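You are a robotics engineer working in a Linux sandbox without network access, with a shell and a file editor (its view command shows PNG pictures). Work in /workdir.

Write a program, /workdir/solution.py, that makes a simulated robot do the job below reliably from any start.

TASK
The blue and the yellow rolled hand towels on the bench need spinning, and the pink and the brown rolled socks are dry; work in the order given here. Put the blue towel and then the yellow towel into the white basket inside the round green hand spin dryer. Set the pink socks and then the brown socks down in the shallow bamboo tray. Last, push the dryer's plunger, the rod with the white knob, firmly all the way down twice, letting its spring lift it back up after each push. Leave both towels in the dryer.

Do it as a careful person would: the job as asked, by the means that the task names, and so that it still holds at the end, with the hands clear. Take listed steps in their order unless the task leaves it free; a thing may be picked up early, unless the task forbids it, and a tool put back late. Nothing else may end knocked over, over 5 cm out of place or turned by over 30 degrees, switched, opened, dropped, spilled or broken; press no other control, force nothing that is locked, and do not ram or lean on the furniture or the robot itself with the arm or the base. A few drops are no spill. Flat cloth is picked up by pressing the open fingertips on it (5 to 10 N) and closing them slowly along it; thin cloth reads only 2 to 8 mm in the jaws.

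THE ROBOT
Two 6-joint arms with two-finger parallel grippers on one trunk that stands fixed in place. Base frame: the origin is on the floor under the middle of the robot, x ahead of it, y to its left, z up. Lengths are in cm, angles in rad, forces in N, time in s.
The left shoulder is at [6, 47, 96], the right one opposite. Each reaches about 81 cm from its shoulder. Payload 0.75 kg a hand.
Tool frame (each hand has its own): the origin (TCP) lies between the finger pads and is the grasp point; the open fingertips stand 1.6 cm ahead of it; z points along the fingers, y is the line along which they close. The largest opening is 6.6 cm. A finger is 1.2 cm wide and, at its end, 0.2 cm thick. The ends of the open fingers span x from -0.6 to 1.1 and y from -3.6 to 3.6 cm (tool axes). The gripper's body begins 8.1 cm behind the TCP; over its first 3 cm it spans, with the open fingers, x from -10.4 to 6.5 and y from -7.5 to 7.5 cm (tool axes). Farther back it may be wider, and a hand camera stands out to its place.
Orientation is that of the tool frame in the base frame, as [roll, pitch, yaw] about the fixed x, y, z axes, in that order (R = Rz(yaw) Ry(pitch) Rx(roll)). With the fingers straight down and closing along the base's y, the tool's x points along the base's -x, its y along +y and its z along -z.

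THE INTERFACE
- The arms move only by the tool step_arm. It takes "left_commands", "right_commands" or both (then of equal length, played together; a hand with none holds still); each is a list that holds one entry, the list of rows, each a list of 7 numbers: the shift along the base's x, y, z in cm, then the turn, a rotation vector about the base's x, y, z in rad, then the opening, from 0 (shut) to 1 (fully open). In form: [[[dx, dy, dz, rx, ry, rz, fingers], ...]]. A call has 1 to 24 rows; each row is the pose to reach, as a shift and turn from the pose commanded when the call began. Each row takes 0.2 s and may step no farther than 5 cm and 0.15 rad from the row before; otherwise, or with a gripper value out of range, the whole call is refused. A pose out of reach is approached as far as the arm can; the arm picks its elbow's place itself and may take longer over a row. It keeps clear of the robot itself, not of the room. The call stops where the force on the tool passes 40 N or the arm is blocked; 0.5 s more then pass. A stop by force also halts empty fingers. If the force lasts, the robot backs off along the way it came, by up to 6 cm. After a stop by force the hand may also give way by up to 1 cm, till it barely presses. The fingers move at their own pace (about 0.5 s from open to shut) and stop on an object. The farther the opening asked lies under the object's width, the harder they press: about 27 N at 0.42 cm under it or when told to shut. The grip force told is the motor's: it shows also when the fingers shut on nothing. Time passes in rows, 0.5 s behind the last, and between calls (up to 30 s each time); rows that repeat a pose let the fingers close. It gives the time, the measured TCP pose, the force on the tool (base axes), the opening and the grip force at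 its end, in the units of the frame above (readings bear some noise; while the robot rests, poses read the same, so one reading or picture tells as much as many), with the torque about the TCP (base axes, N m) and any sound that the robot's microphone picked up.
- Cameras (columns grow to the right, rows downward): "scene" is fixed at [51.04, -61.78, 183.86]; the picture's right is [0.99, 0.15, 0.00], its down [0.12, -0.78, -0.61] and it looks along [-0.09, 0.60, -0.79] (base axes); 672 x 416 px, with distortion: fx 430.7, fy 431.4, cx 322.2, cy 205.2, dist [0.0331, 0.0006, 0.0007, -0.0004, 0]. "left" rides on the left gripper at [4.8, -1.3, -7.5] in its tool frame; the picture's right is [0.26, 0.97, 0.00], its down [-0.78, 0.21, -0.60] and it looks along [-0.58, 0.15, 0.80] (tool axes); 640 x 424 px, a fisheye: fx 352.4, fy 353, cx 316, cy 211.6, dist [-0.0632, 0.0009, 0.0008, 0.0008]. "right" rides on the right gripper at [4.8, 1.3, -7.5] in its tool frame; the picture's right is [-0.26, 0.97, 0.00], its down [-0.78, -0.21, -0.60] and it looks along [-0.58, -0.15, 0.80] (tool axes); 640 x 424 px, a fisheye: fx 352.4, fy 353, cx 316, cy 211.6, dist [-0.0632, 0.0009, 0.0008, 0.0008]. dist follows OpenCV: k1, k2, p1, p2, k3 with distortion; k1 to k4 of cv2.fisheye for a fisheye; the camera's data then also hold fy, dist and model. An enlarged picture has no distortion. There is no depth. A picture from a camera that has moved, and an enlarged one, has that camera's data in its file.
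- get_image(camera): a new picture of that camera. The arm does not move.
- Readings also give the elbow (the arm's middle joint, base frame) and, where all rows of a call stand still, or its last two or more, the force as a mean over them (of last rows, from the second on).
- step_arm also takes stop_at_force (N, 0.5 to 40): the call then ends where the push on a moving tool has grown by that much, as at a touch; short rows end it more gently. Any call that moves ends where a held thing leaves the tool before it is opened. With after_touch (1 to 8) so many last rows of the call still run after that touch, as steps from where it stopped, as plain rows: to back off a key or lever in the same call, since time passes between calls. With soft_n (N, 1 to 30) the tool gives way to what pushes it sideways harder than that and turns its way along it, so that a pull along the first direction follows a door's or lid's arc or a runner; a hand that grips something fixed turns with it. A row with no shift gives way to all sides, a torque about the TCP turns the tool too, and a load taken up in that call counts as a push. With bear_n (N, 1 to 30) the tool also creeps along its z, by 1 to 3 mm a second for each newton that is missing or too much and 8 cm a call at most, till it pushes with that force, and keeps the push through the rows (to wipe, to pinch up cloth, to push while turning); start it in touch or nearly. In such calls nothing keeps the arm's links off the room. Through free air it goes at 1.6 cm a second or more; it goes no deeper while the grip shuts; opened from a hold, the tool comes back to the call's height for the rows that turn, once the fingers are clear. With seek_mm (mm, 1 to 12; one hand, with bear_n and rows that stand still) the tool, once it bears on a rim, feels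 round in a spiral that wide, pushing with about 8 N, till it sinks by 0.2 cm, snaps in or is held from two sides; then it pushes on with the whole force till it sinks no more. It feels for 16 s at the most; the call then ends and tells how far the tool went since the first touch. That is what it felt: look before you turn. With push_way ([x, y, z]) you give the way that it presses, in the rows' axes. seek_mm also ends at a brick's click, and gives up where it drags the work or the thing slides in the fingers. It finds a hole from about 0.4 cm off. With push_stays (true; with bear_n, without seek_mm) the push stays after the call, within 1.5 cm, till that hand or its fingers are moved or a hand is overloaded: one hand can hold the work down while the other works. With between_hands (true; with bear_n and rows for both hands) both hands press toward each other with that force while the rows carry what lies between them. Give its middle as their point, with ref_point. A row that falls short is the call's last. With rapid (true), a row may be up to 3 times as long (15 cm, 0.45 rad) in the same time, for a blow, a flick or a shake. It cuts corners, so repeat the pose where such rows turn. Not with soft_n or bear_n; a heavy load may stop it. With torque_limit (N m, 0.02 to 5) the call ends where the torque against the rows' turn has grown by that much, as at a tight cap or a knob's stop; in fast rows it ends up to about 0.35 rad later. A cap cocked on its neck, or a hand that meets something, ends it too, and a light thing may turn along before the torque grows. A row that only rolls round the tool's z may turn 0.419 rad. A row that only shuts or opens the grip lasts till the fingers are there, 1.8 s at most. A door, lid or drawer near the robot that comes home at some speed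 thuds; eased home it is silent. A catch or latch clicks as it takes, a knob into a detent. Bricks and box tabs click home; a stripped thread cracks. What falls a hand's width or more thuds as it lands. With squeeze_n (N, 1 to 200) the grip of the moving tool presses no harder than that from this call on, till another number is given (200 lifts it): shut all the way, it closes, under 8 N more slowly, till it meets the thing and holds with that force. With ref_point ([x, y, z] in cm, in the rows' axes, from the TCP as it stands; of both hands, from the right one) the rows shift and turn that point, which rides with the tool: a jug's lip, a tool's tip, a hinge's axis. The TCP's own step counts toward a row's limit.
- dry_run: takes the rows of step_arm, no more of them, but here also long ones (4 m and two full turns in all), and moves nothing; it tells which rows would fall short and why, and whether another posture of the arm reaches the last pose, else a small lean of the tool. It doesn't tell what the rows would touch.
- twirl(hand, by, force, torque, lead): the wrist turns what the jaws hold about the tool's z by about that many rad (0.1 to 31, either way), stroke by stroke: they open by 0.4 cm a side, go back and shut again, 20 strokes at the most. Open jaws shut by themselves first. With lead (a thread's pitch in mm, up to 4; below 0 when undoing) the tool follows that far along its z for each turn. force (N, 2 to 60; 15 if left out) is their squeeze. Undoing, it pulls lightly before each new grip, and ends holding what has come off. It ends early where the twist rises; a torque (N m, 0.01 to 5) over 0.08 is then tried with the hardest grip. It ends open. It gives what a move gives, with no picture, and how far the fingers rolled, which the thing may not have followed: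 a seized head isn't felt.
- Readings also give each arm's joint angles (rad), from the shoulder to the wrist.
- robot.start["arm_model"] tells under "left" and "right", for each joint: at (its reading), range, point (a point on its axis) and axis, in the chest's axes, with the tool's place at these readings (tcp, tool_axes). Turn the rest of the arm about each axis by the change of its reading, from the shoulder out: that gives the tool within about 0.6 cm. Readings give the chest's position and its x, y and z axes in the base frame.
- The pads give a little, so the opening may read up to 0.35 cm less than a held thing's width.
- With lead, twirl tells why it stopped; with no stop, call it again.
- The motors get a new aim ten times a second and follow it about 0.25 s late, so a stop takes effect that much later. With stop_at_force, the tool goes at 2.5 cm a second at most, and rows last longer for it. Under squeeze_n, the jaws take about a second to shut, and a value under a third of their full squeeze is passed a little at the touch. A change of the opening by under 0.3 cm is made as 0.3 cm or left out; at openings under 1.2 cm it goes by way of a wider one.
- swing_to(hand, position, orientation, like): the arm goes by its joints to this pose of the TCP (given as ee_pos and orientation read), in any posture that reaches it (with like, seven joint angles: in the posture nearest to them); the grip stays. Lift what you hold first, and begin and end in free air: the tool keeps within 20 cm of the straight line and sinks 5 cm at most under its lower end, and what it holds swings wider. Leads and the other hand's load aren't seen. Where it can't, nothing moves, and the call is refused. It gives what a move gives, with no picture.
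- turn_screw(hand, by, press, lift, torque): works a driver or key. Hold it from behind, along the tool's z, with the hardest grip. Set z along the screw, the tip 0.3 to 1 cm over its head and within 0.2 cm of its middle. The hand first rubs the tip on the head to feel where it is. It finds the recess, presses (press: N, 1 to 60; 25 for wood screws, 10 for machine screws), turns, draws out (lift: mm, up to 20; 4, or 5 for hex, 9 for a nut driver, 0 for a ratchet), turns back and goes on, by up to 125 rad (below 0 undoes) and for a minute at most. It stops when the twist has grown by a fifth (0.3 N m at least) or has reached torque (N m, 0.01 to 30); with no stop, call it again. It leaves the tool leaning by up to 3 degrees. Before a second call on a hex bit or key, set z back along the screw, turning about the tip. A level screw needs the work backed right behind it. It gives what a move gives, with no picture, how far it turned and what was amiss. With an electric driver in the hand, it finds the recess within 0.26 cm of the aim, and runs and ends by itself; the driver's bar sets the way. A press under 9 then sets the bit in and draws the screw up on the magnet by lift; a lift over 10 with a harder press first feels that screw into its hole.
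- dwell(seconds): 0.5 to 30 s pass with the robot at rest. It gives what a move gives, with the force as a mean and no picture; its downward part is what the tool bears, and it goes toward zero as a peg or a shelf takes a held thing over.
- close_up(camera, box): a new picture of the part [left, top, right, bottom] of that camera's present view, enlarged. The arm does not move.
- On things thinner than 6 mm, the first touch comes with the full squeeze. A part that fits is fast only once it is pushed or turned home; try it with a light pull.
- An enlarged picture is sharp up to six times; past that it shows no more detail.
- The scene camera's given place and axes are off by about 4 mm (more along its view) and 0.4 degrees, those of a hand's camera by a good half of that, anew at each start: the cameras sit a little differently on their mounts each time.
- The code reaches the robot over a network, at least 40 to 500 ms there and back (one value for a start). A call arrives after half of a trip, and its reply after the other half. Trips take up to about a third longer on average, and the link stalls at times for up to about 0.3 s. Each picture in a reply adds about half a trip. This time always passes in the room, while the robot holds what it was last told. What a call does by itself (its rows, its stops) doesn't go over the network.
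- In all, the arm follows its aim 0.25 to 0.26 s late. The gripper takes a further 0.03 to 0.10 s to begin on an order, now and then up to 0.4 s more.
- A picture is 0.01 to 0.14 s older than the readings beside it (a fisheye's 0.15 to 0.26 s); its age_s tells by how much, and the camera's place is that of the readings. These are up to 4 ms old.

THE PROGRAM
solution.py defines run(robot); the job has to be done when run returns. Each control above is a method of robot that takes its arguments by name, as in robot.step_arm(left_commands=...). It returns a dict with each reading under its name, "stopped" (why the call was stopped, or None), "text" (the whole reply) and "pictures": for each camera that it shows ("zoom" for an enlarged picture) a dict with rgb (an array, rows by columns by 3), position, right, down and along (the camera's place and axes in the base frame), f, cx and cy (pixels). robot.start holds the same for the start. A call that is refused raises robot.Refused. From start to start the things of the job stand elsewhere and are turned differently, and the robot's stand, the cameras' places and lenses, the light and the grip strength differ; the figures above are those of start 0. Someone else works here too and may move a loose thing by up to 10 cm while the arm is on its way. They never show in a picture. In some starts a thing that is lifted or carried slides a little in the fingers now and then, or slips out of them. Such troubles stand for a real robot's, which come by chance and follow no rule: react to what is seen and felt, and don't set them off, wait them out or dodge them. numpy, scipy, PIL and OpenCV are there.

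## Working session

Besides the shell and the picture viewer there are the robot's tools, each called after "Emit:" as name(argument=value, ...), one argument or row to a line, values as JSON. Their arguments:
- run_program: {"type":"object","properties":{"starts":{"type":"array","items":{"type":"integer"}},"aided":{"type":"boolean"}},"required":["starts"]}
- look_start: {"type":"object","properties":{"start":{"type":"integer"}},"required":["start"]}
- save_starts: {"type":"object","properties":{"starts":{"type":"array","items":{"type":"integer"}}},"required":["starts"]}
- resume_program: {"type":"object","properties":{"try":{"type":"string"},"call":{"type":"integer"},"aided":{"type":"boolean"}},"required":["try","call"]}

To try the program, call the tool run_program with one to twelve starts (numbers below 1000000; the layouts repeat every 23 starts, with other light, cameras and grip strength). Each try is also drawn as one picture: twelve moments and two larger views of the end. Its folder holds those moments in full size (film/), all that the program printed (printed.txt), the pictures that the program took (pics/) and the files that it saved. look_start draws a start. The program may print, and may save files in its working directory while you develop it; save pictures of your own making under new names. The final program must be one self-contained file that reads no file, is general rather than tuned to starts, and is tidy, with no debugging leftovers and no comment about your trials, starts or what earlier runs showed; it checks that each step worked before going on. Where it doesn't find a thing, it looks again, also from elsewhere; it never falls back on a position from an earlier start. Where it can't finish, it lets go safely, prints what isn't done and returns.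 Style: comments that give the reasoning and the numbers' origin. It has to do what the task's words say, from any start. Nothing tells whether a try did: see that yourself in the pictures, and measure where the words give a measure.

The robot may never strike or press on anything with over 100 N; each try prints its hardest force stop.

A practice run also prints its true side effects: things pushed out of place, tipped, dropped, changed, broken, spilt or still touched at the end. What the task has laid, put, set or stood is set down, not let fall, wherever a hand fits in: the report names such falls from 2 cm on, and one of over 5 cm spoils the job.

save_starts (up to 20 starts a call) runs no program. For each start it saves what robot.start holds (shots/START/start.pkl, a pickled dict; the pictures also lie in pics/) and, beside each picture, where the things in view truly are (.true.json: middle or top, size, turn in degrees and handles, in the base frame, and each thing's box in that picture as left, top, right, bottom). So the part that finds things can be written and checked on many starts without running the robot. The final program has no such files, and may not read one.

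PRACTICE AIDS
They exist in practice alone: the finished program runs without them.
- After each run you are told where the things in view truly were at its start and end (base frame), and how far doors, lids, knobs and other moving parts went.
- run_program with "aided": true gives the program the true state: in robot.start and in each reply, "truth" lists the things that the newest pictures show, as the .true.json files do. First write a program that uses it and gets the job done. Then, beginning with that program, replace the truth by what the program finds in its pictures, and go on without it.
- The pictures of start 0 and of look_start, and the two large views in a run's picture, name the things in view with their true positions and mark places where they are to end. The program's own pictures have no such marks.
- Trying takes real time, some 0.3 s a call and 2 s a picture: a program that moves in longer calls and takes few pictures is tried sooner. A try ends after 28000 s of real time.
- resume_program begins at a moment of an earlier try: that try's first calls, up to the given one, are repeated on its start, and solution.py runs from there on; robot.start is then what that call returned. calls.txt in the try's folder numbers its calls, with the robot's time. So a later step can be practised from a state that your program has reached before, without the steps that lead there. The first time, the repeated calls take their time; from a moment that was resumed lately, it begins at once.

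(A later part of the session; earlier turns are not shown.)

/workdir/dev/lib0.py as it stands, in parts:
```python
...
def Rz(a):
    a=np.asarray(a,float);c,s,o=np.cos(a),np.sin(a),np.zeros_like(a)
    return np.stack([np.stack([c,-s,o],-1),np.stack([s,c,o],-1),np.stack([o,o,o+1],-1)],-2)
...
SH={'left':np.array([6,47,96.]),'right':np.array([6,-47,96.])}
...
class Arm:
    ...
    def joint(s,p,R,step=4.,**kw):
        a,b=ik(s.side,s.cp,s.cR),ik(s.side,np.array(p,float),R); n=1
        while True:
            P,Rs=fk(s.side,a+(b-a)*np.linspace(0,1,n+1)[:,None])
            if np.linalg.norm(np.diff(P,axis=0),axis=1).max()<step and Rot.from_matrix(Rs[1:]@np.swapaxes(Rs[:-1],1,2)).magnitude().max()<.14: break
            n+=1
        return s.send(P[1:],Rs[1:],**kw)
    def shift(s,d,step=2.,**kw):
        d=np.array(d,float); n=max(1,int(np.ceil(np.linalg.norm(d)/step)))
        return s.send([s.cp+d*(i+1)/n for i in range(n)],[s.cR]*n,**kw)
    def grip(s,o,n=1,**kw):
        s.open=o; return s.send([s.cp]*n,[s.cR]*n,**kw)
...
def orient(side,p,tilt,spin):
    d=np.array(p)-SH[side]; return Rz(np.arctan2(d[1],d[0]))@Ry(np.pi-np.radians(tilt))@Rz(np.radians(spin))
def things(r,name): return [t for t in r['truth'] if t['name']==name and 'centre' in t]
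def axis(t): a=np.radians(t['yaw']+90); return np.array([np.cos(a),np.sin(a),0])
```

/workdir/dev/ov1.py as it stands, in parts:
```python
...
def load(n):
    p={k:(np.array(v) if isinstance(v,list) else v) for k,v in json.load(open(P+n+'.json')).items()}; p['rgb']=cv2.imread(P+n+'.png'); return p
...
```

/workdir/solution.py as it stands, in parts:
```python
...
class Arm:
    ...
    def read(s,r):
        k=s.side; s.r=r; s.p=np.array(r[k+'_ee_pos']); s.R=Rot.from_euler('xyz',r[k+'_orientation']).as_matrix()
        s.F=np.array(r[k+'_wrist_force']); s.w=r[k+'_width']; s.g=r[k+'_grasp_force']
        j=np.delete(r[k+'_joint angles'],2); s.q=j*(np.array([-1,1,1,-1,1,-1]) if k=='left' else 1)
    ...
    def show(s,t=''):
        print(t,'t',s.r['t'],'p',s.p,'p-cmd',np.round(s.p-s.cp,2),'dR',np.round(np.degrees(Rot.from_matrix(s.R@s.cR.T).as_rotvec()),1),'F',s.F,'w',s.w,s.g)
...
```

View /workdir/dev/a.png

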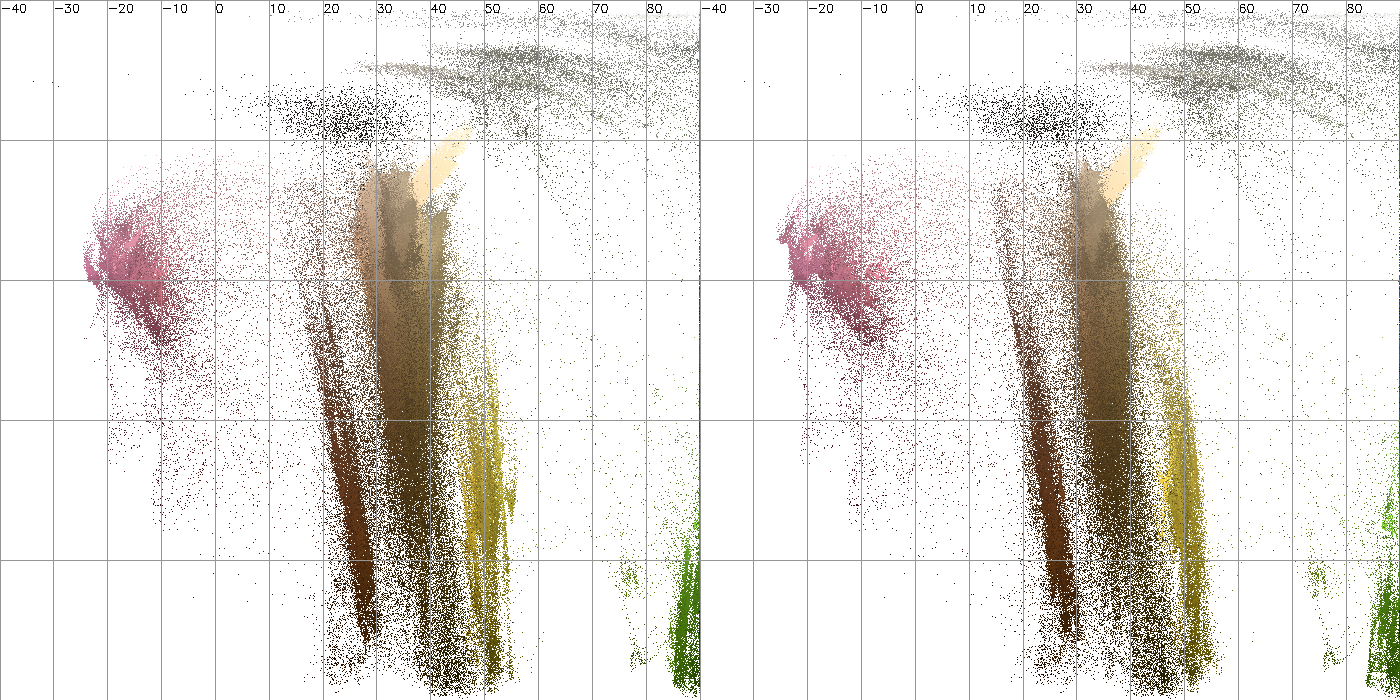

